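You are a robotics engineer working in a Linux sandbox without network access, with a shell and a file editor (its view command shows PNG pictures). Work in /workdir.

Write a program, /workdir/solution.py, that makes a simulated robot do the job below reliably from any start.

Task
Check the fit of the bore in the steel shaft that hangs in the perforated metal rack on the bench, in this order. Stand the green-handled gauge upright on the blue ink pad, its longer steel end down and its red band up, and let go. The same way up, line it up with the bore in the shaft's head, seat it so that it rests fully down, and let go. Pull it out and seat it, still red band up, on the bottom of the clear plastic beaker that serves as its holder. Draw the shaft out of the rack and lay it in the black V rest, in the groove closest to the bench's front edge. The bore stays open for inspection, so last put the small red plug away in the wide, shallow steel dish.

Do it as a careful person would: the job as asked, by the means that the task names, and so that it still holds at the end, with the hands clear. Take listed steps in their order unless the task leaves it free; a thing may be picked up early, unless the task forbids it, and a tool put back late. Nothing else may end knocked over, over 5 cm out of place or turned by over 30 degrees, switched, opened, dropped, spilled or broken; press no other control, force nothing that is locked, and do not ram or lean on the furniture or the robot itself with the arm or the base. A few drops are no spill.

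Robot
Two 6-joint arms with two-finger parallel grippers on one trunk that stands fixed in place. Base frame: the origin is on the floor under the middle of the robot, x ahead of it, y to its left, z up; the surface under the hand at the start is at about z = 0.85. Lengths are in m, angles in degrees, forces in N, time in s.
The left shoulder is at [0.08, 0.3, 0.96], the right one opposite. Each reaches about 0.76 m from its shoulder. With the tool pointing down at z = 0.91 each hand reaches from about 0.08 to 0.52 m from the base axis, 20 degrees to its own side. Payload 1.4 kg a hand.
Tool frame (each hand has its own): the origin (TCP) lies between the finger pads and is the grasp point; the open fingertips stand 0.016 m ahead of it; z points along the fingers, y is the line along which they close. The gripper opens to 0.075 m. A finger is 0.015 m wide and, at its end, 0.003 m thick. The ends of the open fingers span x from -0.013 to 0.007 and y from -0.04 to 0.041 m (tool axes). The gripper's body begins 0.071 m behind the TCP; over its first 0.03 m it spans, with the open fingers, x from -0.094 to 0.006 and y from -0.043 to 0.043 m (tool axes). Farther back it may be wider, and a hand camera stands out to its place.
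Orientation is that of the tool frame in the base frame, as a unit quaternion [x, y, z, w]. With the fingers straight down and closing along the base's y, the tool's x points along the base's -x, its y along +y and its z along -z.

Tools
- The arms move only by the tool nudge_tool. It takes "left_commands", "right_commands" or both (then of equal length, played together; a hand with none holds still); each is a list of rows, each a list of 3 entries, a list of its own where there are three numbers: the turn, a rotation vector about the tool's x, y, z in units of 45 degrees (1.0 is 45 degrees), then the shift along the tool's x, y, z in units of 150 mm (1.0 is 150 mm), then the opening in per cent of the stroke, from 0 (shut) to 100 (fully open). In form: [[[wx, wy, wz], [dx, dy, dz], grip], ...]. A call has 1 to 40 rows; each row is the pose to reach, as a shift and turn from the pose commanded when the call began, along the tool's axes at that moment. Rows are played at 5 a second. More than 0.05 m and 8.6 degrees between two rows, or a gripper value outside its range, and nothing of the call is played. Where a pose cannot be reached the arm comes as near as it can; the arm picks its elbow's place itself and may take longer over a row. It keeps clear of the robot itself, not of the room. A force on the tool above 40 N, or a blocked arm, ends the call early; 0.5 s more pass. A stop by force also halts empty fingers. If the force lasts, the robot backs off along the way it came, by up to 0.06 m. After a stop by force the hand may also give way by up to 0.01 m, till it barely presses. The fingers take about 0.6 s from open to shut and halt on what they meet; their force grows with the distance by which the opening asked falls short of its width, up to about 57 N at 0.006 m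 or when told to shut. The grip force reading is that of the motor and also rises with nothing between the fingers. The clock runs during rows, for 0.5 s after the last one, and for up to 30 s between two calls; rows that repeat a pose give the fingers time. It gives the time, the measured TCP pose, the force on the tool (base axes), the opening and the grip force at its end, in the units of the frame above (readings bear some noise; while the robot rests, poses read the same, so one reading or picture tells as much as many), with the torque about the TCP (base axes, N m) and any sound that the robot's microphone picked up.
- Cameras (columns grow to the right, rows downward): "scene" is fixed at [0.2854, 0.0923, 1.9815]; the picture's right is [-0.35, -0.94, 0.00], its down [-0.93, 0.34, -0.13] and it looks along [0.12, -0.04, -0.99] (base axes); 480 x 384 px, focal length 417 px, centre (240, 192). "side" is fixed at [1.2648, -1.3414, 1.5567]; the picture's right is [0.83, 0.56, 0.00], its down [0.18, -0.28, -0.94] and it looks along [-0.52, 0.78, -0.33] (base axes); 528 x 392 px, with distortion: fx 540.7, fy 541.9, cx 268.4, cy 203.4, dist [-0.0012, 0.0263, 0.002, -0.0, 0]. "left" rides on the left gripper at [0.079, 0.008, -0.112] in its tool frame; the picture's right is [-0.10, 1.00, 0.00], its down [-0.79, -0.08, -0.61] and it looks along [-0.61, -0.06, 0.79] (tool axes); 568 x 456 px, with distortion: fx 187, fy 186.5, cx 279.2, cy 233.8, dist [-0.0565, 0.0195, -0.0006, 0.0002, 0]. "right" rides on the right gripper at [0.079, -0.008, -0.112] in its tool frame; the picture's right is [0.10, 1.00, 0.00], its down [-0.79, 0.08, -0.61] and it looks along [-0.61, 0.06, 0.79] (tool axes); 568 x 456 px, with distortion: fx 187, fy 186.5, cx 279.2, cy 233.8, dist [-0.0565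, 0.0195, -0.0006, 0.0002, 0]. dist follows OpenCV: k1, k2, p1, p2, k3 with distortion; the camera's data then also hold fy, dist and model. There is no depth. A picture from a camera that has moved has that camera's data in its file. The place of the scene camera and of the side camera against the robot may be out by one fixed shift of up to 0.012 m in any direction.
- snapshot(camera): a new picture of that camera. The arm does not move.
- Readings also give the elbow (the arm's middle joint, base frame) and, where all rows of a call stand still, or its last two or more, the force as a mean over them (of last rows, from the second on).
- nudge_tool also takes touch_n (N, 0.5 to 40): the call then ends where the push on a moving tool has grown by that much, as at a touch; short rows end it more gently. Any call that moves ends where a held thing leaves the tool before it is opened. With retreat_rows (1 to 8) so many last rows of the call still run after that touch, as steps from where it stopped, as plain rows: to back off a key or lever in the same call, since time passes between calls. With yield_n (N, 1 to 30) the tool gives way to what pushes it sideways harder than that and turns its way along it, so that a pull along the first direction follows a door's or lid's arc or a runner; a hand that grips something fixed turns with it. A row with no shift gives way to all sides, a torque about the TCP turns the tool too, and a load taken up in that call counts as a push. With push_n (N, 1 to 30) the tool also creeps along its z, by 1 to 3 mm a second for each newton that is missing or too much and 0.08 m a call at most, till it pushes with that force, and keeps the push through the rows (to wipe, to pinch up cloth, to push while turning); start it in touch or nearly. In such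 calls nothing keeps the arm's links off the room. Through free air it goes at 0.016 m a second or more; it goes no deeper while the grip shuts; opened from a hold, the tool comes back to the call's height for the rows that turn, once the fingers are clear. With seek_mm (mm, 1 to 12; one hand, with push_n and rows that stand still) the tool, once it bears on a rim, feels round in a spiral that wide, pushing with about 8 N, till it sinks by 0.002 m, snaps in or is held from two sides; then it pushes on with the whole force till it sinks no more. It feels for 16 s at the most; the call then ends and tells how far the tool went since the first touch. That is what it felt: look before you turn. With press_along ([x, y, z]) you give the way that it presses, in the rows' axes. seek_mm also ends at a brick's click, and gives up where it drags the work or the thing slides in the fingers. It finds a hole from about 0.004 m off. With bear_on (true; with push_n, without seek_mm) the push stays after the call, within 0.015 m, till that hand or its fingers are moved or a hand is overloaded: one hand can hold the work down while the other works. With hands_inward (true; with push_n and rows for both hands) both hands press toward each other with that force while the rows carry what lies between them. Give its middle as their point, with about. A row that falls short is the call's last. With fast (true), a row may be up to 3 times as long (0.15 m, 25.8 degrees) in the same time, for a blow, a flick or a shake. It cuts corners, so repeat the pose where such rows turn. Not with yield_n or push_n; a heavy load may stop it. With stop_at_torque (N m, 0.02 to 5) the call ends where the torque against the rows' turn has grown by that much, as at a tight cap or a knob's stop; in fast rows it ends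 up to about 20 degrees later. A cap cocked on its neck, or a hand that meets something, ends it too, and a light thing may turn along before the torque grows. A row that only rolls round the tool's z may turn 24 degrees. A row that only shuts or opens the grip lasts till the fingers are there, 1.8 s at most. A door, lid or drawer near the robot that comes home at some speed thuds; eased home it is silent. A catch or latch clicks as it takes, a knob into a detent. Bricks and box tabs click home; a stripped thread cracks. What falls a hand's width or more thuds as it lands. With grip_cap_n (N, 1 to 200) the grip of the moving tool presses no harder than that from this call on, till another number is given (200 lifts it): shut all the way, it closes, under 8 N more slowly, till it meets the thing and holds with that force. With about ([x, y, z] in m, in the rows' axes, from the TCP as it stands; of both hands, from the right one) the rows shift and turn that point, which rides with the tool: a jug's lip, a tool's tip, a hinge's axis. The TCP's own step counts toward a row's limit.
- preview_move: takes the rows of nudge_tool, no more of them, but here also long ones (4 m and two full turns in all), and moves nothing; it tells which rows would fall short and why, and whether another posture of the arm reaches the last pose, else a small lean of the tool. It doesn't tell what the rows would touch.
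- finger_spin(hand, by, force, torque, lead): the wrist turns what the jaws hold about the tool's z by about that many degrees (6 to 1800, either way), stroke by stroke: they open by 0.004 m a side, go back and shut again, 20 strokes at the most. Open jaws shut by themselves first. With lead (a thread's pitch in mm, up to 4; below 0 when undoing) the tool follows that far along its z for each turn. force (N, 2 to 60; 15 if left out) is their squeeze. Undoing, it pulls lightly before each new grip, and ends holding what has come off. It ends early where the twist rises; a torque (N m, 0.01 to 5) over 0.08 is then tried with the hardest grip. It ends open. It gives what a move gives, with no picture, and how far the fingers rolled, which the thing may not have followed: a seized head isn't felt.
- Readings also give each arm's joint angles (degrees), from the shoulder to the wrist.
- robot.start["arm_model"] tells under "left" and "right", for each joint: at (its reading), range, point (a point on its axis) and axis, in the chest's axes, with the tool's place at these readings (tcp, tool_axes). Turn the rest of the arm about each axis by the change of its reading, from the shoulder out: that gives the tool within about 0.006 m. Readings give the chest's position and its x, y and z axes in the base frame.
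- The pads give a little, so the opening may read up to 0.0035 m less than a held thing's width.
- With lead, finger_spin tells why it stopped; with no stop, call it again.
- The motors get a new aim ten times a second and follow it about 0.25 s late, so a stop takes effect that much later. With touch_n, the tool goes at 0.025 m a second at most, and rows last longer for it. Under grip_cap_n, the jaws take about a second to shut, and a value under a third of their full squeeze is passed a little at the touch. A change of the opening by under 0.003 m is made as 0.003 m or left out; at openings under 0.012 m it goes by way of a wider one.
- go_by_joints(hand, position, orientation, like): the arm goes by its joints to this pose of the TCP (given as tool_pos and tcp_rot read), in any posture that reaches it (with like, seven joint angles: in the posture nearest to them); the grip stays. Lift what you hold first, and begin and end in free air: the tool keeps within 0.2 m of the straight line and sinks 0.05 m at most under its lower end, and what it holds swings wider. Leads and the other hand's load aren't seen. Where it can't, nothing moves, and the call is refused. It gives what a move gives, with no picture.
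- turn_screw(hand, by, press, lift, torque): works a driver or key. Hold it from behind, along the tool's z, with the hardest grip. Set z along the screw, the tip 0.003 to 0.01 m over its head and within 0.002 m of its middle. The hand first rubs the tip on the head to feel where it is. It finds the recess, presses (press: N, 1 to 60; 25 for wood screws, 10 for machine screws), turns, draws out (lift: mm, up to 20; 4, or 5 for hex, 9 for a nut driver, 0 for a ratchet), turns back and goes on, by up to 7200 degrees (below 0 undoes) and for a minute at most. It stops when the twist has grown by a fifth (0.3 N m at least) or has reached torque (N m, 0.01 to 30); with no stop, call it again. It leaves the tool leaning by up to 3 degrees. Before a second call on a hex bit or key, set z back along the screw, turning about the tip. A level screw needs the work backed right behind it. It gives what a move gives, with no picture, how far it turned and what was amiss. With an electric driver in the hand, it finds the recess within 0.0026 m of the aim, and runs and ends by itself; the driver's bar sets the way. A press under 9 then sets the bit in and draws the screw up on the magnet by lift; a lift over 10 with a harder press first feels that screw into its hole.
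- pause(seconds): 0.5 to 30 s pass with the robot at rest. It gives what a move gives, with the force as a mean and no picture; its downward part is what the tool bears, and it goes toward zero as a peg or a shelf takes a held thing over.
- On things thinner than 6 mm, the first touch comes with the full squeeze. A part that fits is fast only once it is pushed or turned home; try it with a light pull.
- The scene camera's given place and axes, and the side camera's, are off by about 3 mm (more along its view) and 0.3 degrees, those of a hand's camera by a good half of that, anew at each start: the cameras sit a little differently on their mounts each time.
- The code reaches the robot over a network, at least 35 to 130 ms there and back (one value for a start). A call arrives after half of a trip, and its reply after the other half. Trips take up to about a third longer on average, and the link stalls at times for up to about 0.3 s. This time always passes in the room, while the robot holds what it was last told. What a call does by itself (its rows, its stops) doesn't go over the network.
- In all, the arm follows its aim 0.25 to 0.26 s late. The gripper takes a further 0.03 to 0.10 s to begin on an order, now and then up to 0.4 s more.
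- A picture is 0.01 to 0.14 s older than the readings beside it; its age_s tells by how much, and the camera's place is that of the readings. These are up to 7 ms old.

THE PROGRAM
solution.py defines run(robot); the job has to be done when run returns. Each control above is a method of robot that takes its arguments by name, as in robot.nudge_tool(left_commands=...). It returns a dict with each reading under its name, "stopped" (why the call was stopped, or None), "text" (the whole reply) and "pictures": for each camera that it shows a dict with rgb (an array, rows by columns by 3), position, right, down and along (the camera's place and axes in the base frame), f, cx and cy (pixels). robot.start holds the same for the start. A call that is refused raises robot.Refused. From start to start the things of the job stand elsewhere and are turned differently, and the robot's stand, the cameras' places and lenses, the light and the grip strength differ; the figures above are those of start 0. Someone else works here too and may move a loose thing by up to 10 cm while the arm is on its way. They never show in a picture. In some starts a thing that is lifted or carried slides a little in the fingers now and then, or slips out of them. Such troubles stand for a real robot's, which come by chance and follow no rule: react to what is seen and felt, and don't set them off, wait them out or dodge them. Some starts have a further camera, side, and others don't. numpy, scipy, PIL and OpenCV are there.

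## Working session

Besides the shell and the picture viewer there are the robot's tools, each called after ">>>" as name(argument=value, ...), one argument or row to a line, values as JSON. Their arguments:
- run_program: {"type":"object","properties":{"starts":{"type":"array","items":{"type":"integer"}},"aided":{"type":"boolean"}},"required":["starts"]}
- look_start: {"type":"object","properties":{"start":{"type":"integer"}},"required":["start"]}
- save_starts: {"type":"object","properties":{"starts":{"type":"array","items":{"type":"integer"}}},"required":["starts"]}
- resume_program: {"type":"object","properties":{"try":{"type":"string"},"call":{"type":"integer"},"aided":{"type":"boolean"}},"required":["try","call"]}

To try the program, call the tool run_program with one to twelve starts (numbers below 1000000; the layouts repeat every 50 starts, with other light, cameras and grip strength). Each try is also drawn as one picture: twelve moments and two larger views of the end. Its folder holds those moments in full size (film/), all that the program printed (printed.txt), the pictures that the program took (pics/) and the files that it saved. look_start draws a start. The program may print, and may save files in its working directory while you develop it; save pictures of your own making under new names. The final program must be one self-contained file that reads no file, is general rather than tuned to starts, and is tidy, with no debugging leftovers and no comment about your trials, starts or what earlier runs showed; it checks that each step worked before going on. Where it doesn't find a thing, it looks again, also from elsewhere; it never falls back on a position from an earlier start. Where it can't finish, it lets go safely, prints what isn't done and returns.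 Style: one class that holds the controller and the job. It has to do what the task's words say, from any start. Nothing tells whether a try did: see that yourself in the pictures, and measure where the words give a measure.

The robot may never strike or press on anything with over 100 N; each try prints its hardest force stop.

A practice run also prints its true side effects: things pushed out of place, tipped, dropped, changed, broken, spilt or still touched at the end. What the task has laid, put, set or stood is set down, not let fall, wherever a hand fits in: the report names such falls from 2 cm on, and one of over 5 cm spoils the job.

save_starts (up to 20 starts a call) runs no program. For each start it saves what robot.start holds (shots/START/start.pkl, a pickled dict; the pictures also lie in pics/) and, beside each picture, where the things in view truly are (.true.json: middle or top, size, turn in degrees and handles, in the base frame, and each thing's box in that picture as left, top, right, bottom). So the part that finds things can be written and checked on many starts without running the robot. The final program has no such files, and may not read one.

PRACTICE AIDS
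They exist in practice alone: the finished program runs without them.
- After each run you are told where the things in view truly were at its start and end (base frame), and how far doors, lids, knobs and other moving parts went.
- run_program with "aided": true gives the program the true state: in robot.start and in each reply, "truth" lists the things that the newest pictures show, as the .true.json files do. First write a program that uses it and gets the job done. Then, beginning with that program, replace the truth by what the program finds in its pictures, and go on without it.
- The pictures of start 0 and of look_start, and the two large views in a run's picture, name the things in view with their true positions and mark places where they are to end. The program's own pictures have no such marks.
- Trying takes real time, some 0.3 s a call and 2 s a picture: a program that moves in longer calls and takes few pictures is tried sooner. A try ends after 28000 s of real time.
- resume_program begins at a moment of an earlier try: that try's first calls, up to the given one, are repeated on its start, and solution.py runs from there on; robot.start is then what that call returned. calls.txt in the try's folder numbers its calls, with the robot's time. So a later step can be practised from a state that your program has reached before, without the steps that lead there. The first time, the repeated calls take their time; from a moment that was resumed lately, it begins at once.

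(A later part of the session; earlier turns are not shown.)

```bash
cd /workdir; cat src/e_survey.py src/f_plan.py
```

```text
    def wake(self):
        """Raises both hands and swings them aside."""
        self.move({hand: self.pace(hand, self.joints_for(
            hand, lift(np.linspace(0.01, 0.08, 8)) @ self.tool(hand)), 0.1) for hand in HANDS})
        for waypoint in ([0.36, 0.3, 1.1, 0], [0.28, 0.56, 1.15, 50 * DEG]):
            self.move({hand: self.pace(hand, [self.joints_for(hand, aim(
                np.multiply(waypoint[:3], [1, side, 1]), waypoint[3] * side, 45 * DEG))], 0.16)
                for hand, side in HANDS.items()})

    def fix_frame(self):
        """Finds the rack and calibrates the fixed camera on it."""
        view = self.look("scene")
        holes, _ = find_rack(view)
        pose, quality = sight_rack(view, holes, place(view.pose), SCENE_SPREAD)
        if quality < 0.2:
            raise Setback("the rack isn't seen")
        self.holes, self.scene_fix = holes, pose @ inverse(view.pose)

    def tour(self, hand):
        """Shows a hand's camera the bench and the rack from several sides, new ones each time."""
        side, arm = HANDS[hand], self.arms[hand]
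        foot = place(arm.foot)
        bearing = np.arctan2(*(self.holes[:6].mean(0) + [0.08, 0, 0] - foot)[1::-1])
        scatter = np.array([0, 0, 10, 12, 0, 0]) * bool(arm.sightings)
        views, arm.opening = [], STROKE
        for stop in CALIBRATION_STOPS:
            reach, height, swing, yaw, pitch, roll = stop + scatter * self.random.uniform(-1, 1, 6)
            swing = bearing + side * swing * DEG
            point = [foot[0] + reach * np.cos(swing), foot[1] + reach * np.sin(swing), height]
            pose = aim(point, swing + side * yaw * DEG, pitch * DEG, side * roll * DEG)
            joints = self.joints_for(hand, pose)
            if slack(joints) > 0 and self.clearance(hand, joints, STROKE, self.obstacles(),
                                                    other="laden") > 0.02:
                self.travel(hand, pose)
                self.move({hand: [arm.aim]})
                views.append(self.look(hand))
                self.sight(views[-1])
        self.park(hand)
        return views

    # Finding things.

    def model_of(self, name):
        """A thing's model, without what the rack and the other things hide of it."""
        low, high = self.holes.min(0) - RACK_MARGIN, self.holes.max(0) + RACK_MARGIN
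        screens = [box((*low[:2], 0), (*high[:2], RACK_SHELF))]
        for other, pose in self.things.items():
            if other not in (name, "pad", "rest"):
                screens += solids_of(other, pose)

        def model(view, pose):
            underside = RACK_TOP - 0.007 if view.pose[2, 3] < RACK_TOP else RACK_SHELF
            return thing_terms(name, view, pose, screens + [box((*low[:2], underside), high)])
        return model

    def track(self, name, views, spread, pivot=None, least=0.0):
        """Corrects a thing's pose within a spread of turns and shifts, and tells how well it fits.

        A fit that is uncertain, or no better than the least asked, changes nothing and gives 0.
        """
        pose = self.things[name]
        pivot = middle_of(name, pose) if pivot is None else pivot
        pose, quality = fit(self.model_of(name), views, pose, pivot,
                            np.multiply(spread, SPREAD_UNITS))
        if quality <= max(CERTAINTY[name], least):
            return 0.0
        self.things[name] = pose
        return quality

    def target(self, kind):
        return site_at(kind, self.things[SEATS[kind].bearer] @ SEATS[kind].pose)

    def seats_for(self, name):
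        return [kind for thing, kind, _ in STEPS
                if thing == name and SEATS[kind].bearer in self.things]

    def seat_of(self, name):
        """The kind of place where a thing rests, as its pose tells."""
        pose = self.things[name]
        for kind in self.seats_for(name):
            seat = self.target(kind).path[0]
            offset = place(pose) - place(seat)
            level = abs(offset[2]) < 0.008 and axis_of(pose) @ axis_of(seat) > np.cos(16 * DEG)
            if length(offset[:2]) < SEATS[kind].room and (level or kind == "dish"):
                return kind
        return "rack" if name == "shaft" and pose[2, 2] > 0.9 else "bench"

    def guesses(self, name, views):
        """Lists of poses that a thing may have, each with a spread and whether it is likely."""
        if name in self.things:
            yield [self.things[name]], resting_spread(name, self.things[name]), True
        if name == "shaft":
            poses, model = shift(self.holes - [0, 0, SHAPES[name][5][0]]), self.model_of(name)
            merits = [agreement(terms_of(model, views, pose), pose[None], 1, 4.0)[0]
                      for pose in poses]
            yield poses[np.argsort(merits)[-2:]], (0, 0, 0, 1, 1, 0), True
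            if self.seats.get(name, "rack") == "rack":
                return
        else:
            posture = POSTURES["gauge"][0] if name == "gauge" else np.eye(4)
            turning = 10 * (name in ("gauge", "pad"))
            yield scour(name, views, posture, BENCH), (0, 0, turning, 4, 4, 0), True
        for kind in self.seats_for(name):
            yield self.target(kind).path[:1], (4, 4, 0, 5, 5, 2), True
        for level, posture in itertools.product((BENCH + 0.004, RACK_TOP), POSTURES.get(name, ())):
            yield scour(name, views, posture, level, 3), (4, 4, 10, 5, 5, 4), False

    def locate(self, name, views):
        """Searches the pictures for a thing: its likeliest pose, and whether that is sure."""
        model, best, found = self.model_of(name), 0.0, None
        for view in views:
            view.fields.clear()
        for poses, spread, likely in self.guesses(name, views):
            for guess in poses:
                pose, quality = fit(model, views, guess, middle_of(name, guess),
                                    np.multiply(spread, SPREAD_UNITS))
                if quality > best + 0.02:
                    best, found = quality, pose
            if likely and best > 1.3 * CERTAINTY[name]:
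                return found, True
        return found, False

    def survey(self):
        """Looks the bench over and finds the things; a step whose work is undone is open again."""
        if self.holes is None:
            self.fix_frame()
        views, doubts = [self.look("scene")], {}
        for hand, arm in self.arms.items():
            if not arm.load:
                views += self.tour(hand)
        loose = [name for name in CERTAINTY if not self.holder(name)]
        for name in loose:
            pose, sure = self.locate(name, views)
            if sure:
                self.things[name] = pose
            else:
                doubts[name] = [guess for guess in (self.things.get(name), pose)
                                if guess is not None]
        self.unseen = {name for name in doubts if not self.find_among(name, doubts[name])}
        for name in set(loose) - self.unseen:
            if self.seat_of(name) != self.seats.get(name):
                self.done.discard(self.seats.get(name))
                self.seats[name] = self.seat_of(name)

    def find_among(self, name, poses):
        """Whether a closer look finds a thing at one of some poses; else the first one stands."""
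        for pose in poses:
            self.things[name] = pose
            if self.look_closer(name, resting_spread(name, pose)):
                return True
            self.things[name] = poses[0]
        return False

    def anchor(self, view, name):
        """Corrects a view's pose so that it shows a thing just where that is known to be."""
        pose = self.things[name]
        if not self.track(name, [view], (0.1, 0.1, 0, 4, 4, 3), least=0.27):
            return False
        view.pose = pose @ inverse(self.things[name]) @ view.pose
        self.things[name] = pose
        return True

    def watch(self, hand, point, dips, along, floor=BENCH):
        """Pictures a point from above with an empty hand, best along a line; [] if it can't."""
        yaw, dip, far, roll, aside = combinations(
            np.arange(-150, 151, 10) * DEG, np.multiply(dips, DEG),
            (0.12, 0.15, 0.2, 0.27, 0.35, 0.45), np.arange(-180, 1, 30) * DEG,
            (-32 * DEG, -18 * DEG))
        cameras = aim(point, yaw, dip, roll) @ lift(-far) @ turn("x", aside)
        poses = cameras @ inverse(self.arms[hand].mount)
        joints = self.joints_for(hand, poses)
        merit = np.abs(axis_of(aim(point, yaw, 0)) @ along) / length(along) - 2 * far
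        order = np.argsort(-merit)
        order = order[slack(joints[order]) > 4 * DEG]
        solids = self.obstacles() + [box((-2, -2, 0), (2, 2, floor))]
        room = self.clearance(hand, joints[order], self.gap(hand), solids, other="laden")
        if not (room > 0.035).any():
            return []
        self.travel(hand, poses[order[room > 0.035][0]])
        self.move({hand: [self.arms[hand].aim]})
        return [self.look(hand)]

    def look_closer(self, name, spread):
        """Whether an empty hand, the nearer one first, finds a thing where it should be."""
        point = place(middle_of(name, self.things[name]))
        for hand in sorted(HANDS, key=lambda hand: -HANDS[hand] * point[1]):
            if not self.arms[hand].load:
                if not self.arms[OTHER[hand]].load:
                    self.park(OTHER[hand])
                views = self.watch(hand, point, (35, 50, 65), point - place(self.arms[hand].foot),
                                   BENCH + 0.13)
                self.park(hand)
                if views and self.track(name, views, spread):
                    return True
        return False

    def confirm(self, name, views, spread):
        """Finds a thing where it should be; if the views don't show it, a hand looks closer."""
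        if not (self.track(name, views, spread) or self.look_closer(name, spread)):
            raise Setback(f"the {name} isn't where it should be")

    # Choosing grips.

    def stances(self, hand, name, grips, site, limit=3000):
        """The ways in which a hand can serve a site, cheapest first.

        Each is a grip's number, that grip spun about the thing's axis, and a cost.
        """
        number, spin = combinations(np.flatnonzero(np.isfinite(grips.cost)),
                                    np.arange(0, 360, GRIP_STEPS[name][1]) * DEG)
        holds = turn("z", spin) @ grips.poses[number]
        poses = np.concatenate([[site.path[0] @ holds @ lift(-BACK_OFF)],
                                site.path[:, None] @ holds])
        joints = self.joints_for(hand, poses)
        spare = slack(joints).min(0)
        swing = np.abs(np.diff(joints, axis=0)).max((0, 2))
        cost = (site.cost + (8 * DEG / np.maximum(spare - 1.5 * DEG, 0.2 * spare)) ** 2
                + (swing / (30 * DEG)) ** 2 + (poses[1, :, 2, 1] / 0.5) ** 2
                + 0.3 * (joints[1, :, 4] / (60 * DEG)) ** 2)
        if site.kind == "bore":
            cost += np.maximum(grips.lean[number] / (30 * DEG) - 1, 0)
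        solids = self.obstacles(ignore=[name])
        chosen = np.flatnonzero((spare > 0) & (swing < 45 * DEG))
        tips = carry(poses[1, chosen], np.array([(-0.003, 0, 0.012), (-0.044, 0, -0.1)]))
        chosen = chosen[distance_to(solids, tips).min(1) > 0.001]
        chosen = chosen[np.argsort((cost + grips.cost[number])[chosen])[:limit]]
        joints = joints[:, chosen]
        gap = np.minimum(grips.width[number[chosen]] + site.spare, STROKE)
        room = np.minimum(
            self.clearance(hand, joints[[0, 1, -1]], gap, solids, other=False).min(0),
            self.clearance(hand, joints[1], gap, solids_of(name, site.path[0]), other=False)
            + grips.held[number[chosen]])
        cost = cost[chosen] + (0.012 / np.maximum(room, 1e-4)) ** 2 + (0.007 / np.maximum(room, 1e-4)) ** 4
        order = np.argsort(cost)
        order = order[room[order] > 0.0005]
        return Record(number=number[chosen][order], holds=holds[chosen][order], cost=cost[order],
                      joints=joints[:, order], gap=gap[order])

    def best_stances(self, hand, name, grips, sites):
        """For each grip the cheapest stance at any of the sites, and the costs of these."""
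        best, costs = {}, np.full(len(grips.cost), np.inf)
        for site in sites:
            found = self.stances(hand, name, grips, site)
            for number, first in zip(*np.unique(found.number, return_index=True)):
                if found.cost[first] < costs[number]:
                    costs[number] = found.cost[first]
                    best[number] = Record(hand=hand, site=site, hold=found.holds[first],
                                          width=grips.width[number], lean=grips.lean[number],
                                          gap=found.gap[first])
        return best, costs

    def present_grip(self, hand):
        """A list of grips that holds just the one which a hand has."""
        load = self.arms[hand].load
        return Record(poses=load.grip[None], width=np.array([load.width]), cost=np.zeros(1),
                      height=load.grip[2, 3:], lean=np.array([load.lean]), held=np.ones(1, bool))

    def cheapest(self, hand, sites):
        """The best stance in which a hand can bring its load to any of the sites, if any."""
        name = self.arms[hand].load.name
        return self.best_stances(hand, name, self.present_grip(hand), sites)[0].get(0)

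    def least_cost(self, name, site):
        """What it costs to serve a site with the best grip of either hand."""
        return min(self.stances(hand, name, grips_of(name), site).cost.min(initial=np.inf)
                   for hand in HANDS)

    def holder(self, name):
        return next((hand for hand, arm in self.arms.items()
                     if arm.load and arm.load.name == name), None)

    def sources(self, hand, name):
        """The sites that stand for the place where a thing rests now."""
        if self.seats[name] == "rack":
            return rack_sites(self.things[name], place(self.arms[hand].foot))
        return [site_at(self.seats[name], self.things[name])]

    def plan(self, name, targets):
        """A cost and the stances that bring a thing to a target; four, if it changes hands.

        After setbacks, chance has a growing say in the grips, so that a failure isn't repeated.
        """
        grips, holder = grips_of(name), self.holder(name)
        grips.cost += 0.6 * self.setbacks * self.random.random(len(grips.cost))
        if holder:
            grips = Record(**{key: np.concatenate([values, vars(grips)[key]])
                              for key, values in vars(self.present_grip(holder)).items()})
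            takes = {hand: ({0: None}, np.where(grips.held & (hand == holder), 0, np.inf))
                     for hand in HANDS}
        else:
            takes = {hand: self.best_stances(hand, name, grips, self.sources(hand, name))
                     for hand in HANDS}
        puts = {hand: self.best_stances(hand, name, grips, targets) for hand in HANDS}
        plans = []
        for hand in HANDS:
            total = grips.cost + takes[hand][1] + puts[hand][1]
            if np.isfinite(total.min()):
                number = total.argmin()
                plans.append((total.min(), [takes[hand][0][number], puts[hand][0][number]]))
        for hand in HANDS if name != "plug" else ():
            costs = [grips.cost + takes[hand][1], grips.cost + puts[OTHER[hand]][1]]
            bound = min([cost for cost, _ in plans], default=np.inf) - HANDOVER_COST
            for cost, numbers, stances in self.handovers(hand, name, grips, costs, bound):
                plans.append((cost + HANDOVER_COST, [takes[hand][0][numbers[0]], *stances,
                                                     puts[OTHER[hand]][0][numbers[1]]]))
        return min(plans, key=lambda plan: plan[0], default=(np.inf, None))

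    def plan_aside(self, name):
        """The same for a free spot of the bench, or for the pad that the thing came from."""
        holder, solids = self.holder(name), self.obstacles(ignore=[name])[1:]
        edge = self.holes[0, 0] - BENCH_FRONT
        source = self.arms[holder].load.source if holder else None
        plans = []
        for extra, posture in (0, POSTURES[name][-1]), (3, POSTURES[name][0]):
            x, y, yaw = combinations(edge + np.arange(0.06, 0.26, 0.03), np.arange(-15, 16) * 0.03,
                                     np.arange(1 if posture[2, 2] > 0.5 else 4) * 90 * DEG)
            poses = resting(x, y, yaw, posture)
            points = carry(poses, balls_of(name, np.eye(4))[:, :3])
            room = np.minimum(distance_to(solids, points), points[..., 0] - edge).min(1)
            cost = extra + (np.hypot(x - 0.4, y) / 0.4) ** 2 + (0.05 / np.maximum(room, 0.01)) ** 2
            sites = [site_at("bench", poses[k], cost[k]) for k in np.argsort(cost)
                     if room[k] > 0.04][:80:10]
            plans.append(self.plan(name, sites + [source] * bool(source and source.kind == "pad")))
        return min(plans, key=lambda plan: plan[0])

    def handovers(self, giver, name, grips, costs, bound):
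        """Ways to pass a thing to the other hand, given what each grip costs either hand."""
        hands = giver, OTHER[giver]
        for point in HANDOVER_POINTS if costs[0].min() + costs[1].min() < bound else ():
            site = air_site(name, point)
            sides = [self.stances(hand, name, Record(**{**vars(grips), "cost": cost}), site, 1000)
                     for hand, cost in zip(hands, costs)]
            first, second = combinations(*(np.arange(len(side.cost)) for side in sides))
            numbers = sides[0].number[first], sides[1].number[second]
            spacing = np.abs(grips.height[numbers[0]] - grips.height[numbers[1]])
            total = (sides[0].cost[first] + sides[1].cost[second] + costs[0][numbers[0]]
                     + costs[1][numbers[1]] + (0.04 / (spacing + 1e-3)) ** 4)
            order = np.argsort(total)[:4000]
            for pairs in np.array_split(order[total[order] < bound], 10):
                (ours, sizes), (theirs, _) = (
                    self.balls(hand, side.joints[1, index[pairs]], side.gap[index[pairs]])
                    for hand, side, index in zip(hands, sides, (first, second)))
                room = (apart(ours, theirs, sizes) - sizes).min(-1)
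                if (room > 0.012).any():
                    rated = np.where(room > 0.012, total[pairs] + (0.02 / room) ** 2, np.inf)
                    pair, bound = pairs[rated.argmin()], rated.min()
                    yield bound, [number[pair] for number in numbers], [
                        Record(hand=hand, site=site, hold=side.holds[index[pair]],
                               width=grips.width[number[pair]], lean=grips.lean[number[pair]],
                               gap=side.gap[index[pair]])
                        for hand, side, index, number in zip(hands, sides, (first, second), numbers)]
                    break
```

```bash
cd /workdir; cat src/d_motion.py src/b_things.py
```

```text
class Setback(Exception):
    """A step went wrong; the job looks at the bench again and takes it up afresh."""


class BoreCheck:
    """The controller of both arms, and the job."""

    def __init__(self, robot):
        self.robot = robot
        self.readings = robot.start
        self.random = np.random.default_rng(0)
        self.holes = None
        self.scene_fix = np.eye(4)
        self.things = {}
        self.seats = {}
        self.unseen = set()
        self.done = set()
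        self.setbacks = 0
        self.arms = {}
        chest = np.array(robot.start["chest position"])
        for hand, side in HANDS.items():
            self.arms[hand] = Record(
                foot=shift(chest + [0.06, 0.3 * side, 0]), error=ERROR_MEAN.copy(), sightings=[],
                bias=np.zeros(6), drag=np.zeros(6), weight=0.0, centre=np.eye(4), opening=STROKE,
                load=None, way_out=None, strain_limit=STRAIN_LIMIT)
            self.arms[hand].aim, self.arms[hand].command = self.read_joints(hand), self.read_pose(hand)

    # Where the arms are.

    def read_pose(self, hand):
        """The tool's pose as the motors tell it."""
        pose = shift(self.readings[hand + "_tool_pos"])
        pose[:3, :3] = Rotation.from_quat(self.readings[hand + "_tcp_rot"]).as_matrix()
        return pose

    def read_joints(self, hand):
        return solve_joints(inverse(self.arms[hand].foot) @ self.read_pose(hand))

    def pose_at(self, hand, joints, error=None):
        """The tool's true pose at these joint readings."""
        error = self.arms[hand].error if error is None else error
        return shift(error[6:9]) @ self.arms[hand].foot @ links(joints + error[:6])[-1]

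    def tool(self, hand):
        return self.pose_at(hand, self.read_joints(hand))

    def joints_for(self, hand, pose):
        """The joint readings at which the tool truly has this pose."""
        arm = self.arms[hand]
        return solve_joints(inverse(shift(arm.error[6:9]) @ arm.foot) @ pose) - arm.error[:6]

    def gap(self, hand):
        return self.readings[hand + "_finger_gap"]

    # Moving.

    def command_for(self, hand, joints, bias, drag, weight):
        """The poses to ask for, so that the soft joints come to rest at these angles.

        The drag tells, from -1 to 1, which way each joint has turned last.
        """
        frames = links(joints)
        axes = np.stack([frame[..., :3, k] for frame, k in zip(frames, (2, 1, 1, 1, 0, 2))], -2)
        centre = place(frames[-1] @ self.arms[hand].centre)
        levers = np.stack([centre - place(frame) for frame in frames[:6]], -2)
        sag = np.cross(axes, levers)[..., 2] * np.asarray(weight)[..., None] / JOINT_STIFFNESS
        lead = bias + sag + drag * (JOINT_DRAG + LOAD_DRAG * np.abs(sag))
        return self.arms[hand].foot @ links(within_range(joints + lead))[-1]

    def strain(self, hand, joints, weight):
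        """How far the tool truly hangs off its command."""
        command = self.command_for(hand, joints, self.arms[hand].bias, 0, weight)
        return length(place(command) - place(self.pose_at(hand, joints)))

    def adopt_pose(self, hand):
        """Makes the arm stay where it is."""
        arm = self.arms[hand]
        arm.aim, arm.bias, arm.drag = self.read_joints(hand), np.zeros(6), np.zeros(6)
        self.move({hand: [arm.aim]}, hops=True)

    def call(self, control, commands, **arguments):
        """Works one of the robot's controls, which leaves the hands with these commands.

        An early stop, or a hand that has lost its load, is a setback.
        """
        reply = getattr(self.robot, control)(**arguments)
        if "left_tool_pos" in reply:
            self.readings = reply
        stop = reply.get("stopped") or next((key for key in reply if "out of reach" in key), "")
        for hand, command in commands.items():
            self.arms[hand].command = self.read_pose(hand) if stop else command
            self.arms[hand].strain_limit *= 0.9 if "blocked" in stop else 1
        if stop:
            raise Setback(f"a move ended early: {stop}")
        for hand, arm in self.arms.items():
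            if arm.load and self.gap(hand) < EMPTY_GAP:
                raise Setback(f"the {arm.load.name} has left the {hand} hand")
        return reply

    def hop(self, hand, command):
        """Commands one pose outright, or by rows where the robot declines that."""
        try:
            self.call("go_by_joints", {hand: command}, hand=hand, position=place(command).tolist(),
                      orientation=Rotation.from_matrix(command[:3, :3]).as_quat().tolist(),
                      like=list(self.readings[hand + "_joint angles"]))
        except self.robot.Refused:
            self.nudge({hand: between(self.arms[hand].command, command, 3)})

    def nudge(self, plans):
        """Commands rows of poses, and the fingers' opening, for one hand or both."""
        rows = {hand + "_commands": [[(row[:3] / (45 * DEG)).tolist(), (row[3:] / 0.15).tolist(),
                                      float(100 * self.arms[hand].opening / STROKE)]
                                     for row in untwist(inverse(self.arms[hand].command) @ poses)]
                for hand, poses in plans.items()}
        self.call("nudge_tool", {hand: poses[-1] for hand, poses in plans.items()}, **rows)

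    def move(self, paths, weights=None, hops=False):
        """Plays rows of joint angles, while the weight that each hand bears changes evenly.

        Rows of nudge_tool take a large strain for a blocked arm, so there the arm hops.
        """
        count, plans = max(map(len, paths.values())), {}
        for hand, path in paths.items():
            arm = self.arms[hand]
            if slack(np.array(path)).min() < -3 * DEG:
                raise Setback(f"the {hand} arm can't reach")
            path = within_range(np.vstack([path] + [path[-1]] * (count - len(path))))
            biases, drags = [], []
            for step in np.diff(np.vstack([arm.aim, path]), axis=0):
                arm.drag = np.clip(arm.drag + step / (0.25 * DEG), -1, 1)
                arm.bias = arm.bias * np.exp(-np.abs(step) / (15 * DEG))
                biases.append(arm.bias)
                drags.append(arm.drag)
            loads = np.linspace(arm.weight, (weights or {}).get(hand, arm.weight), count + 1)
            plans[hand] = self.command_for(hand, path, np.array(biases), np.array(drags), loads[1:])
            hops = hops or self.strain(hand, path, loads[-1]).max() > arm.strain_limit
            arm.aim, arm.weight = path[-1], loads[-1]
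        if hops:
            for row, hand in itertools.product(range(count), plans):
                self.hop(hand, plans[hand][row])
        else:
            for first in range(0, count, 40):
                self.nudge({hand: poses[first:first + 40] for hand, poses in plans.items()})

    def pace(self, hand, path, speed):
        """Rows along a way of joint angles, eased at both ends, at a speed in m/s at most."""
        path = np.vstack([self.arms[hand].aim, path])
        marks = np.linspace(0, len(path) - 1, 12 * len(path) - 11)
        path = np.column_stack([np.interp(marks, range(len(path)), column) for column in path.T])
        poses = links(path)[-1]
        steps = untwist(inverse(poses[:-1]) @ poses[1:])
        turning = np.maximum(length(steps[:, :3]), np.abs(np.diff(path, axis=0)).max(1))
        rows = np.r_[0, np.cumsum(np.maximum(length(steps[:, 3:]) / (speed / 5),
                                             turning / min(5.5 * DEG, speed * 0.9)) + 1e-9)]
        count = int(np.ceil(rows[-1])) + (2 if rows[-1] > 2 else 0)
        ease = np.minimum(1, np.minimum(np.arange(1, count + 1), np.arange(count, 0, -1)) / 3)
        marks = np.cumsum(ease) / ease.sum() * rows[-1]
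        return np.column_stack([np.interp(marks, rows, column) for column in path.T])

    def glide(self, hand, poses, speed=0.05):
        """Takes the tool through one or more poses on straight lines."""
        poses = [self.pose_at(hand, self.arms[hand].aim), *np.reshape(poses, (-1, 4, 4))]
        path = self.joints_for(hand, np.vstack([between(first, last, 8)
                                                for first, last in zip(poses, poses[1:])]))
        self.move({hand: self.pace(hand, path, speed)})

    def bear(self, weights, rows=5):
        """Lets hands take up or give up weight, in newtons, where they are."""
        self.move({hand: [self.arms[hand].aim] * rows for hand in weights}, weights)

    def miss(self, hand):
        """How far the tool rests from where it was sent."""
        return place(self.tool(hand)) - place(self.pose_at(hand, self.arms[hand].aim))

    def settle(self, hand, across=0.0015, height=0.004, tries=6):
        """Corrects the command in free air until the tool rests where it was sent."""
        arm = self.arms[hand]
        for _ in range(tries):
            miss, joints = self.miss(hand), self.read_joints(hand)
            if length(miss[:2]) < across and abs(miss[2]) < height:
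                return
            goal, arm.aim = arm.aim, joints
            arm.bias = arm.bias + 0.6 * np.clip(goal - joints, -2 * DEG, 2 * DEG)
            self.move({hand: [goal] * 2})

    def open_to(self, hand, opening):
        """Sets the fingers' opening and gives them time."""
        self.arms[hand].opening = opening
        self.nudge({hand: np.array([self.arms[hand].command] * 3)})

    # Keeping clear.

    def obstacles(self, ignore=()):
        """The furniture, and the things that no hand holds."""
        solids = [box((-1, -2, 0), (2, 2, BENCH)), box((-1, -0.15, 0), (0.13, 0.15, 3)),
                  box((-1, -0.5, 0), (0.13, 0.5, 0.92))]
        if self.holes is None:
            return solids + [box((0.5, -2, 0), (2, 2, 1.05))]
        (front, right, _), (back, left, _) = self.holes.min(0), self.holes.max(0)
        solids += [box((front - 0.057, right - 0.06, 0), (back + 0.06, left + 0.06, RACK_TOP)),
                   box((front - 0.057, right - 0.085, 0), (back, right, BENCH + 0.012)),
                   box((front - 0.075, left + 0.07, 0), (2, 2, 0.96)),
                   box((front + 0.02, left + 0.09, 0), (2, 2, 1.5)),
                   box((front + 0.18, -2, 0), (2, right, 1.0))]
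        held = [arm.load.name for arm in self.arms.values() if arm.load]
        for name, pose in self.things.items():
            if name not in held and name not in ignore:
                solids += solids_of(name, pose)
        return solids

    def balls(self, hand, joints, gap, load=None):
        arm = self.arms[hand]
        if load:
            load = balls_of(load.name, inverse(load.grip))
        centres, radii = arm_balls(joints + arm.error[:6], gap, load)
        return centres + place(arm.foot) + arm.error[6:9], radii

    def clearance(self, hand, joints, gap, solids, load=None, other=True):
        """The room that an arm has at each set of joint angles; the fingertips need less."""
        centres, radii = self.balls(hand, joints, gap, load)
        room = distance_to(solids, centres)
        if other:
            arm = self.arms[OTHER[hand]]
            others, sizes = self.balls(OTHER[hand], self.read_joints(OTHER[hand]),
                                       self.gap(OTHER[hand]), arm.load if other == "laden" else None)
            room = np.minimum(room, apart(centres, others, sizes))
        return ((room - radii) / np.clip(radii / 0.009, 0.3, 1)).min(-1)

    def route(self, hand, goal):
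        """Joint angles that lead round all obstacles to the goal."""
        arm, solids = self.arms[hand], self.obstacles()

        def room(joints):
            return self.clearance(hand, joints, self.gap(hand), solids, arm.load, "laden")

        ends = np.array([arm.aim, goal])
        at_ends = room(ends) - 0.003

        def free(joints):
            allowed = at_ends + 0.06 * np.abs(joints[:, None] - ends).max(-1)
            return room(joints) > np.minimum(allowed.min(1), 0.025)

        for scatter in (0.2, 0.35, 0.5):
            share = np.clip(self.random.uniform(-0.3, 1.3, (120, 1)), 0, 1)
            nodes = ends[0] + share * (ends[1] - ends[0]) + scatter * self.random.random((120, 1)) \
                * (self.random.standard_normal((120, 6)) * 0.7 + [0, -1, -0.7, 0.7, 0, 0])
            nodes = nodes[slack(nodes) > 0]
            nodes = np.vstack([ends, nodes[free(nodes)]])
            spans = length((nodes[:, None] - nodes) * [1, 1, 0.8, 0.5, 0.4, 0.25])
            queue, reached = [(0.0, 0.0, (0,))], set()
            while queue:
                _, cost, path = heapq.heappop(queue)
                if path[-1] in reached:
                    continue
                if len(path) > 1:
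                    first, last = nodes[list(path[-2:])]
                    count = 2 + int(np.abs(last - first).max() / (1.5 * DEG))
                    if not free(np.linspace(first, last, count)).all():
                        continue
                if path[-1] == 1:
                    return nodes[list(path[1:])]
                reached.add(path[-1])
                for node in set(range(len(nodes))) - reached:
                    further = cost + spans[path[-1], node] + 0.05
                    heapq.heappush(queue, (further + spans[node, 1], further, path + (node,)))
        raise Setback(f"the {hand} arm has no free way")

    def travel(self, hand, pose):
        """Takes the tool to a pose by a free way."""
        speed = 0.1 if self.arms[hand].load else 0.16
        self.move({hand: self.pace(hand, self.route(hand, self.joints_for(hand, pose)), speed)})

    def park(self, hand):
        side = HANDS[hand]
        pose = aim([0.28, 0.56 * side, 1.15], 50 * DEG * side, 45 * DEG)
        if length(place(self.tool(hand)) - place(pose)) > 0.04:
            self.travel(hand, pose)

    # Looking.

    def look(self, camera):
        """A new picture, with the camera's true pose as far as it is known."""
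        view = new_view(self.call("snapshot", {}, camera=camera)["pictures"][camera])
        view.camera = camera
        if camera in HANDS:
            view.joints = self.read_joints(camera)
            view.mount = inverse(self.arms[camera].foot @ links(view.joints)[-1]) @ view.pose
            view.pose = self.arms[camera].mount = view.mount
            for side in (1, -1):
                finger = (FINGER_HULL + [0, self.gap(camera) / 2, 0]) * [1, side, 1]
                cv2.fillConvexPoly(view.free, cv2.convexHull(
                    project(view, finger).astype(np.int32)), 0)
            view.free[int(project(view, np.array(BODY_EDGE))[1]):] = 0
            view.pose = self.camera_pose(view, self.arms[camera].error)
        else:
            view.pose = self.scene_fix @ view.pose
        for hand in set(HANDS) - {camera}:
            centres, radii = self.balls(hand, self.read_joints(hand), self.gap(hand))
            depths = np.maximum((centres - place(view.pose)) @ axis_of(view.pose), 0.03)
            for pixel, size in zip(project(view, centres), radii / depths * view.focal[0]):
                cv2.circle(view.free, (int(pixel[0]), int(pixel[1])), int(1.15 * size + 2), 0, -1)
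        for hand, arm in self.arms.items():
            if arm.load:
                self.things[arm.load.name] = self.tool(hand) @ inverse(arm.load.grip)
        return view

    def camera_pose(self, view, error):
        return self.pose_at(view.camera, view.joints, error) @ view.mount @ twist(error[9:])

    def sight(self, view):
        """Fixes a hand's view on the rack's holes and calibrates that arm with it."""
        arm = self.arms[view.camera]
        spread = np.r_[[DEG] * 3, [0.004] * 3] * (3.0, 1.5, 0.7)[min(len(arm.sightings), 2)]
        pivot = place(self.pose_at(view.camera, view.joints))
        pose, quality = sight_rack(view, self.holes, pivot, spread)
        if quality < 0.3:
            return False
        view.pose = pose
        arm.sightings = arm.sightings[-7:] + [
            Record(camera=view.camera, joints=view.joints, mount=view.mount, pose=pose)]

        def misses(error):
            return np.concatenate(
                [untwist(inverse(seen.pose) @ self.camera_pose(seen, error)) / SIGHTING_SPREAD
                 for seen in arm.sightings] + [(error - ERROR_MEAN) / ERROR_SPREAD])
        arm.error = least_squares(misses, arm.error, x_scale=ERROR_SPREAD, loss="soft_l1",
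                                  f_scale=2).x
        return True


# The bench and the rack; the bench's front edge is measured from the first row of holes.
BENCH, RACK_SHELF, RACK_TOP, BENCH_FRONT = 0.85, 0.8803, 0.990, 0.34
RACK_GRID, HOLE_PITCH, RACK_MARGIN = (4, 6), (0.084, 0.0794), np.array([0.0557, 0.0596, 0.0])
HOLE_RADIUS, SLOT_HALF = 0.02175, 0.0136

# Round things, section by section: (bottom, top, radius at the bottom, radius at the top).
SHAPES = {
    "gauge": [(0.0, 0.0015, 0.012, 0.0137), (0.0015, 0.029, 0.0137, 0.0137),
              (0.029, 0.041, 0.0055, 0.0055), (0.041, 0.114, 0.0094, 0.0094),
              (0.114, 0.1232, 0.0065, 0.0065), (0.1232, 0.137, 0.0137, 0.0137)],
    "shaft": [(0.0, 0.027, 0.0075, 0.0075), (0.028, 0.049, 0.0122, 0.0122),
              (0.047, 0.086, 0.009, 0.009), (0.084, 0.126, 0.0157, 0.0157),
              (0.1245, 0.132, 0.0197, 0.0197), (0.132, 0.137, 0.0235, 0.0235),
              (0.137, 0.177, 0.0215, 0.0215), (0.177, 0.1795, 0.0215, 0.0195)],
    "plug": [(0.0, 0.017, 0.013, 0.013), (0.017, 0.020, 0.017, 0.017),
             (0.020, 0.034, 0.006, 0.006)],
    "beaker": [(0.001, 0.084, 0.027, 0.032)],
    "dish": [(0.0, 0.040, 0.066, 0.0725)],
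}

# How things can rest on a level surface, about the point under their middle.
POSTURES = {"gauge": [lift(0.0137) @ turn("y", -90 * DEG) @ lift(-0.0685),
                      turn("y", 180 * DEG) @ lift(-0.137), np.eye(4)],
            "shaft": [lift(0.0188) @ turn("y", -83.7 * DEG) @ lift(-0.09)],
            "plug": [lift(0.0166) @ turn("y", -77 * DEG) @ lift(-0.017), np.eye(4)]}
BORE_MOUTH = [(0.177, 0.014), (0.1795, 0.016)]
PAD_SIZE, PAD_TOP = (0.106, 0.067), 0.014

# The V rest, from the middle of its front groove: each row's y, and its height over the bench.
REST_ROWS, BLOCK_THICKNESS = ((0.054, 0.043), (-0.063, 0.030)), 0.022
GROOVE_PITCH, GROOVE_DEPTH = 0.06, 0.022

# How things look: which sections have which kind of edges, and spots (x, y, z, weight) that
# have a shade or, with a weight below zero, lack it.
OUTLINES = {"gauge": {"green": [3], "all": [0, 1, 2, 5]}, "shaft": {"all": range(8)},
            "plug": {"red": range(3)}, "beaker": {"faint": [0]}, "dish": {"all": [0]}}
SPOTS = {
    "gauge": {"green": [(0, 0, z, 2) for z in (0.05, 0.064, 0.078, 0.092, 0.106)],
              "red": [(0, 0, 0.1185, 4)]},
    "plug": {"red": [(x, y, 0.016, 2) for x in (-0.007, 0.007) for y in (-0.007, 0.007)]},
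    "pad": {"blue": [(x, y, PAD_TOP, 2) for x in (-0.038, 0, 0.038) for y in (-0.02, 0.02)]
            + [(x, y, PAD_TOP, -2) for x, y in ((0.07, 0), (-0.07, 0), (0, 0.05), (0, -0.05))]},
    "rest": {"dark": [(x, y, z, w) for x in np.arange(-0.015, 0.14, 0.03) for y, z, w in
                      [(y, height / 2, 2) for y, height in REST_ROWS] + [(-0.004, 0.004, -1)]]},
}

# Where things may be held: the place along the axis, the width there, and a cost.
HOLDS = {"gauge": [(0.055, 0.018, 0.3), (0.07, 0.018, 0.0), (0.085, 0.018, 0.0),
                   (0.1, 0.018, 0.3), (0.1305, 0.0274, 0.6)],
         "shaft": [(0.096, 0.032, 0.4), (0.103, 0.032, 0.2), (0.11, 0.032, 0.0),
                   (0.157, 0.043, 0.5), (0.164, 0.043, 0.7)],
         "plug": [(0.0185, 0.034, 0.0), (0.029, 0.012, 1.5)]}
BACK_OFF = 0.055

# What it costs to stop so far short of a hold, and the steps of lean and spin between grips.
SHORT_GRIPS = {-0.004: 0.0, 0.0: 0.1, 0.004: 0.35, 0.008: 1.1, 0.011: 5.0}
GRIP_STEPS = {"gauge": (10, 7.5), "shaft": (10, 7.5), "plug": (4, 2.5)}

# The gauge's way into the bore: its foot's place toward the robot and over the mouth, its lean.
BORE_ENTRY = [(-0.004, 0.008, 7), (-0.004, 0.0, 7), (-0.0035, -0.0005, 7), (0.003, -0.001, 7),
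              (0.002, -0.002, 0)]

# What things weigh in newtons, and where along their axis.
WEIGHTS = {"gauge": (2.6, 0.06), "shaft": (9.0, 0.117), "plug": (0.0, 0.015)}

# How well a thing's model has to fit for the thing to count as seen.
CERTAINTY = {"pad": 0.35, "beaker": 0.27, "dish": 0.3, "rest": 0.3, "shaft": 0.19, "gauge": 0.3,
             "plug": 0.4}
WORK_AREA = np.array([(0.3, -0.65), (0.8, 0.55)])

# How far a thing may have moved in the fingers, in degrees and millimetres by the tool's axes.
SLID, LEANED, TURNED = (0, 0, 0, 5, 3, 4), (1, 2, 1, 5, 3, 4), (2, 12, 2, 12, 5, 10)

# Where things rest: what bears them, their pose on it, how far they may be off it, how far
# they rise to come clear, and how much wider than the thing the fingers open there.
SEATS = {
    "bench": Record(bearer=None, rise=0.04, spare=0.034),
    "pad": Record(bearer="pad", pose=lift(PAD_TOP), room=0.022, rise=0.03, spare=0.04),
    "bore": Record(bearer="shaft", pose=lift(0.141), room=0.01, rise=0.052, spare=0.04),
    "beaker": Record(bearer="beaker", pose=lift(0.004), room=0.022, rise=0.096, spare=0.04),
    "rest": Record(bearer="rest", pose=shift([0, 0.094, 0.0385]) @ turn("x", np.pi / 2),
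                   room=0.02, rise=0.045, spare=0.016),
    "dish": Record(bearer="dish", pose=lift(0.014), room=0.06, rise=0.045, spare=0.02),
}
STEPS = [("gauge", "pad", "stand the gauge on the ink pad"),
         ("gauge", "bore", "seat the gauge in the shaft's bore"),
         ("gauge", "beaker", "seat the gauge in the beaker"),
         ("shaft", "rest", "lay the shaft in the V rest's front groove"),
         ("plug", "dish", "put the plug in the dish")]
ROUNDS = 12


def middle_of(name, pose):
    """A frame square to the base in the middle of a thing."""
    return shift(place(pose @ lift(SHAPES[name][-1][1] / 2 if name in SHAPES else 0)))


def resting_spread(name, pose):
    """How far a resting thing may be off its known pose, in degrees and millimetres."""
    lying = abs(pose[2, 2]) < 0.5
    return 0, 0, 3 * (lying or name == "pad"), 4, 4, 1 * lying


def solids_of(name, pose):
    """The obstacles that stand for a thing."""
    if name == "pad":
        tin = box((-0.056, -0.037, 0), (0.056, 0.037, PAD_TOP + 0.002))
        tin.inward = tin.inward @ inverse(pose)
        return [tin]
    if name == "rest":
        low, high = place(pose) - [0.03, 0.011, 0], place(pose) + [0.15, 0.011, 0]
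        return [box(low + [-0.004, -0.09, 0], high + [0, 0.07, 0.004])] + [
            box(low + [0, y, 0], high + [0, y, height]) for y, height in REST_ROWS]
    return [tube(pose, max(radii), bottom, top, min(radii) - 0.003 if len(SHAPES[name]) == 1
                 else None) for bottom, top, *radii in SHAPES[name]]


def balls_of(name, pose):
    """Balls (x, y, z, radius) that cover a thing."""
    balls = np.array([(0, 0, z, radius + 0.002) for bottom, top, radius, _ in SHAPES[name]
                      for z in np.linspace(bottom, top, 3 + int((top - bottom) / 0.02))[1:-1]])
    return np.c_[carry(pose, balls[:, :3]), balls[:, 3]]


def grips_of(name):
    """Tool poses in a thing's frame at which the fingers meet just the section that they hold."""
    leans = np.arange(-30, 211, GRIP_STEPS[name][0]) * DEG
    index, lean, short = combinations(range(len(HOLDS[name])), leans, list(SHORT_GRIPS))
    height, width, cost = np.array(HOLDS[name])[index].T
    poses = (lift(height) @ aim([0, 0, 0], 0, lean) @ shift([0.003, 0, 0]) @ lift(-short))
    good = np.ones(len(poses), bool)
    for bottom, top, radius, _ in SHAPES[name]:
        across, along = combinations(np.linspace(-1, 1, 7), np.linspace(bottom, top, 12))
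        chord = np.sqrt(np.maximum(radius ** 2 - width ** 2 / 4, 0))
        points = np.stack(np.broadcast_arrays(np.outer(chord, across), 0, along), -1)
        x, _, z = np.moveaxis(carry(inverse(poses), points), -1, 0)
        on_finger = (z < 0.019) & (x < 0.01) & (x > np.minimum(z, 0) - 0.018)
        good &= ~(on_finger.any(1) & (radius > width / 2 + 0.0015))
    cost = cost + [SHORT_GRIPS[key] for key in short]
    return Record(poses=poses[good], width=width[good], cost=cost[good], height=height[good],
                  lean=lean[good], held=np.zeros(good.sum(), bool))


def site_at(kind, pose, cost=0.0):
    """A place where a thing rests, with the thing's poses on the way out."""
    seat = SEATS[kind]
    return Record(kind=kind, bearer=seat.bearer, spare=seat.spare, cost=cost,
                  path=lift(np.linspace(0, seat.rise, 3)) @ pose)


def air_site(name, point):
    """A place where a thing is held upright in free air."""
    return Record(kind="air", bearer=None, spare=0.04, cost=0,
                  path=(shift(point) @ lift(-SHAPES[name][-1][1] / 2))[None])


def rack_sites(pose, shoulder):
    """Ways to draw the shaft from the rack: up, then leaning more or less toward a shoulder."""
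    hole = np.r_[place(pose)[:2], RACK_TOP]
    toward = shift(hole) @ turn("z", np.arctan2(*(shoulder - hole)[1::-1]))
    rises, shares = np.array([0, 0.03, 0.06, 0.09, 0.12, 0.148]), np.array([0, 0, 0.5, 1, 1, 1])
    return [Record(kind="rack", bearer=None, spare=0.04, cost=(lean / 20) ** 2,
                   path=toward @ turn("y", shares * lean * DEG) @ lift(rises) @ inverse(toward)
                   @ pose) for lean in (0, 10, 18, 26)]
```

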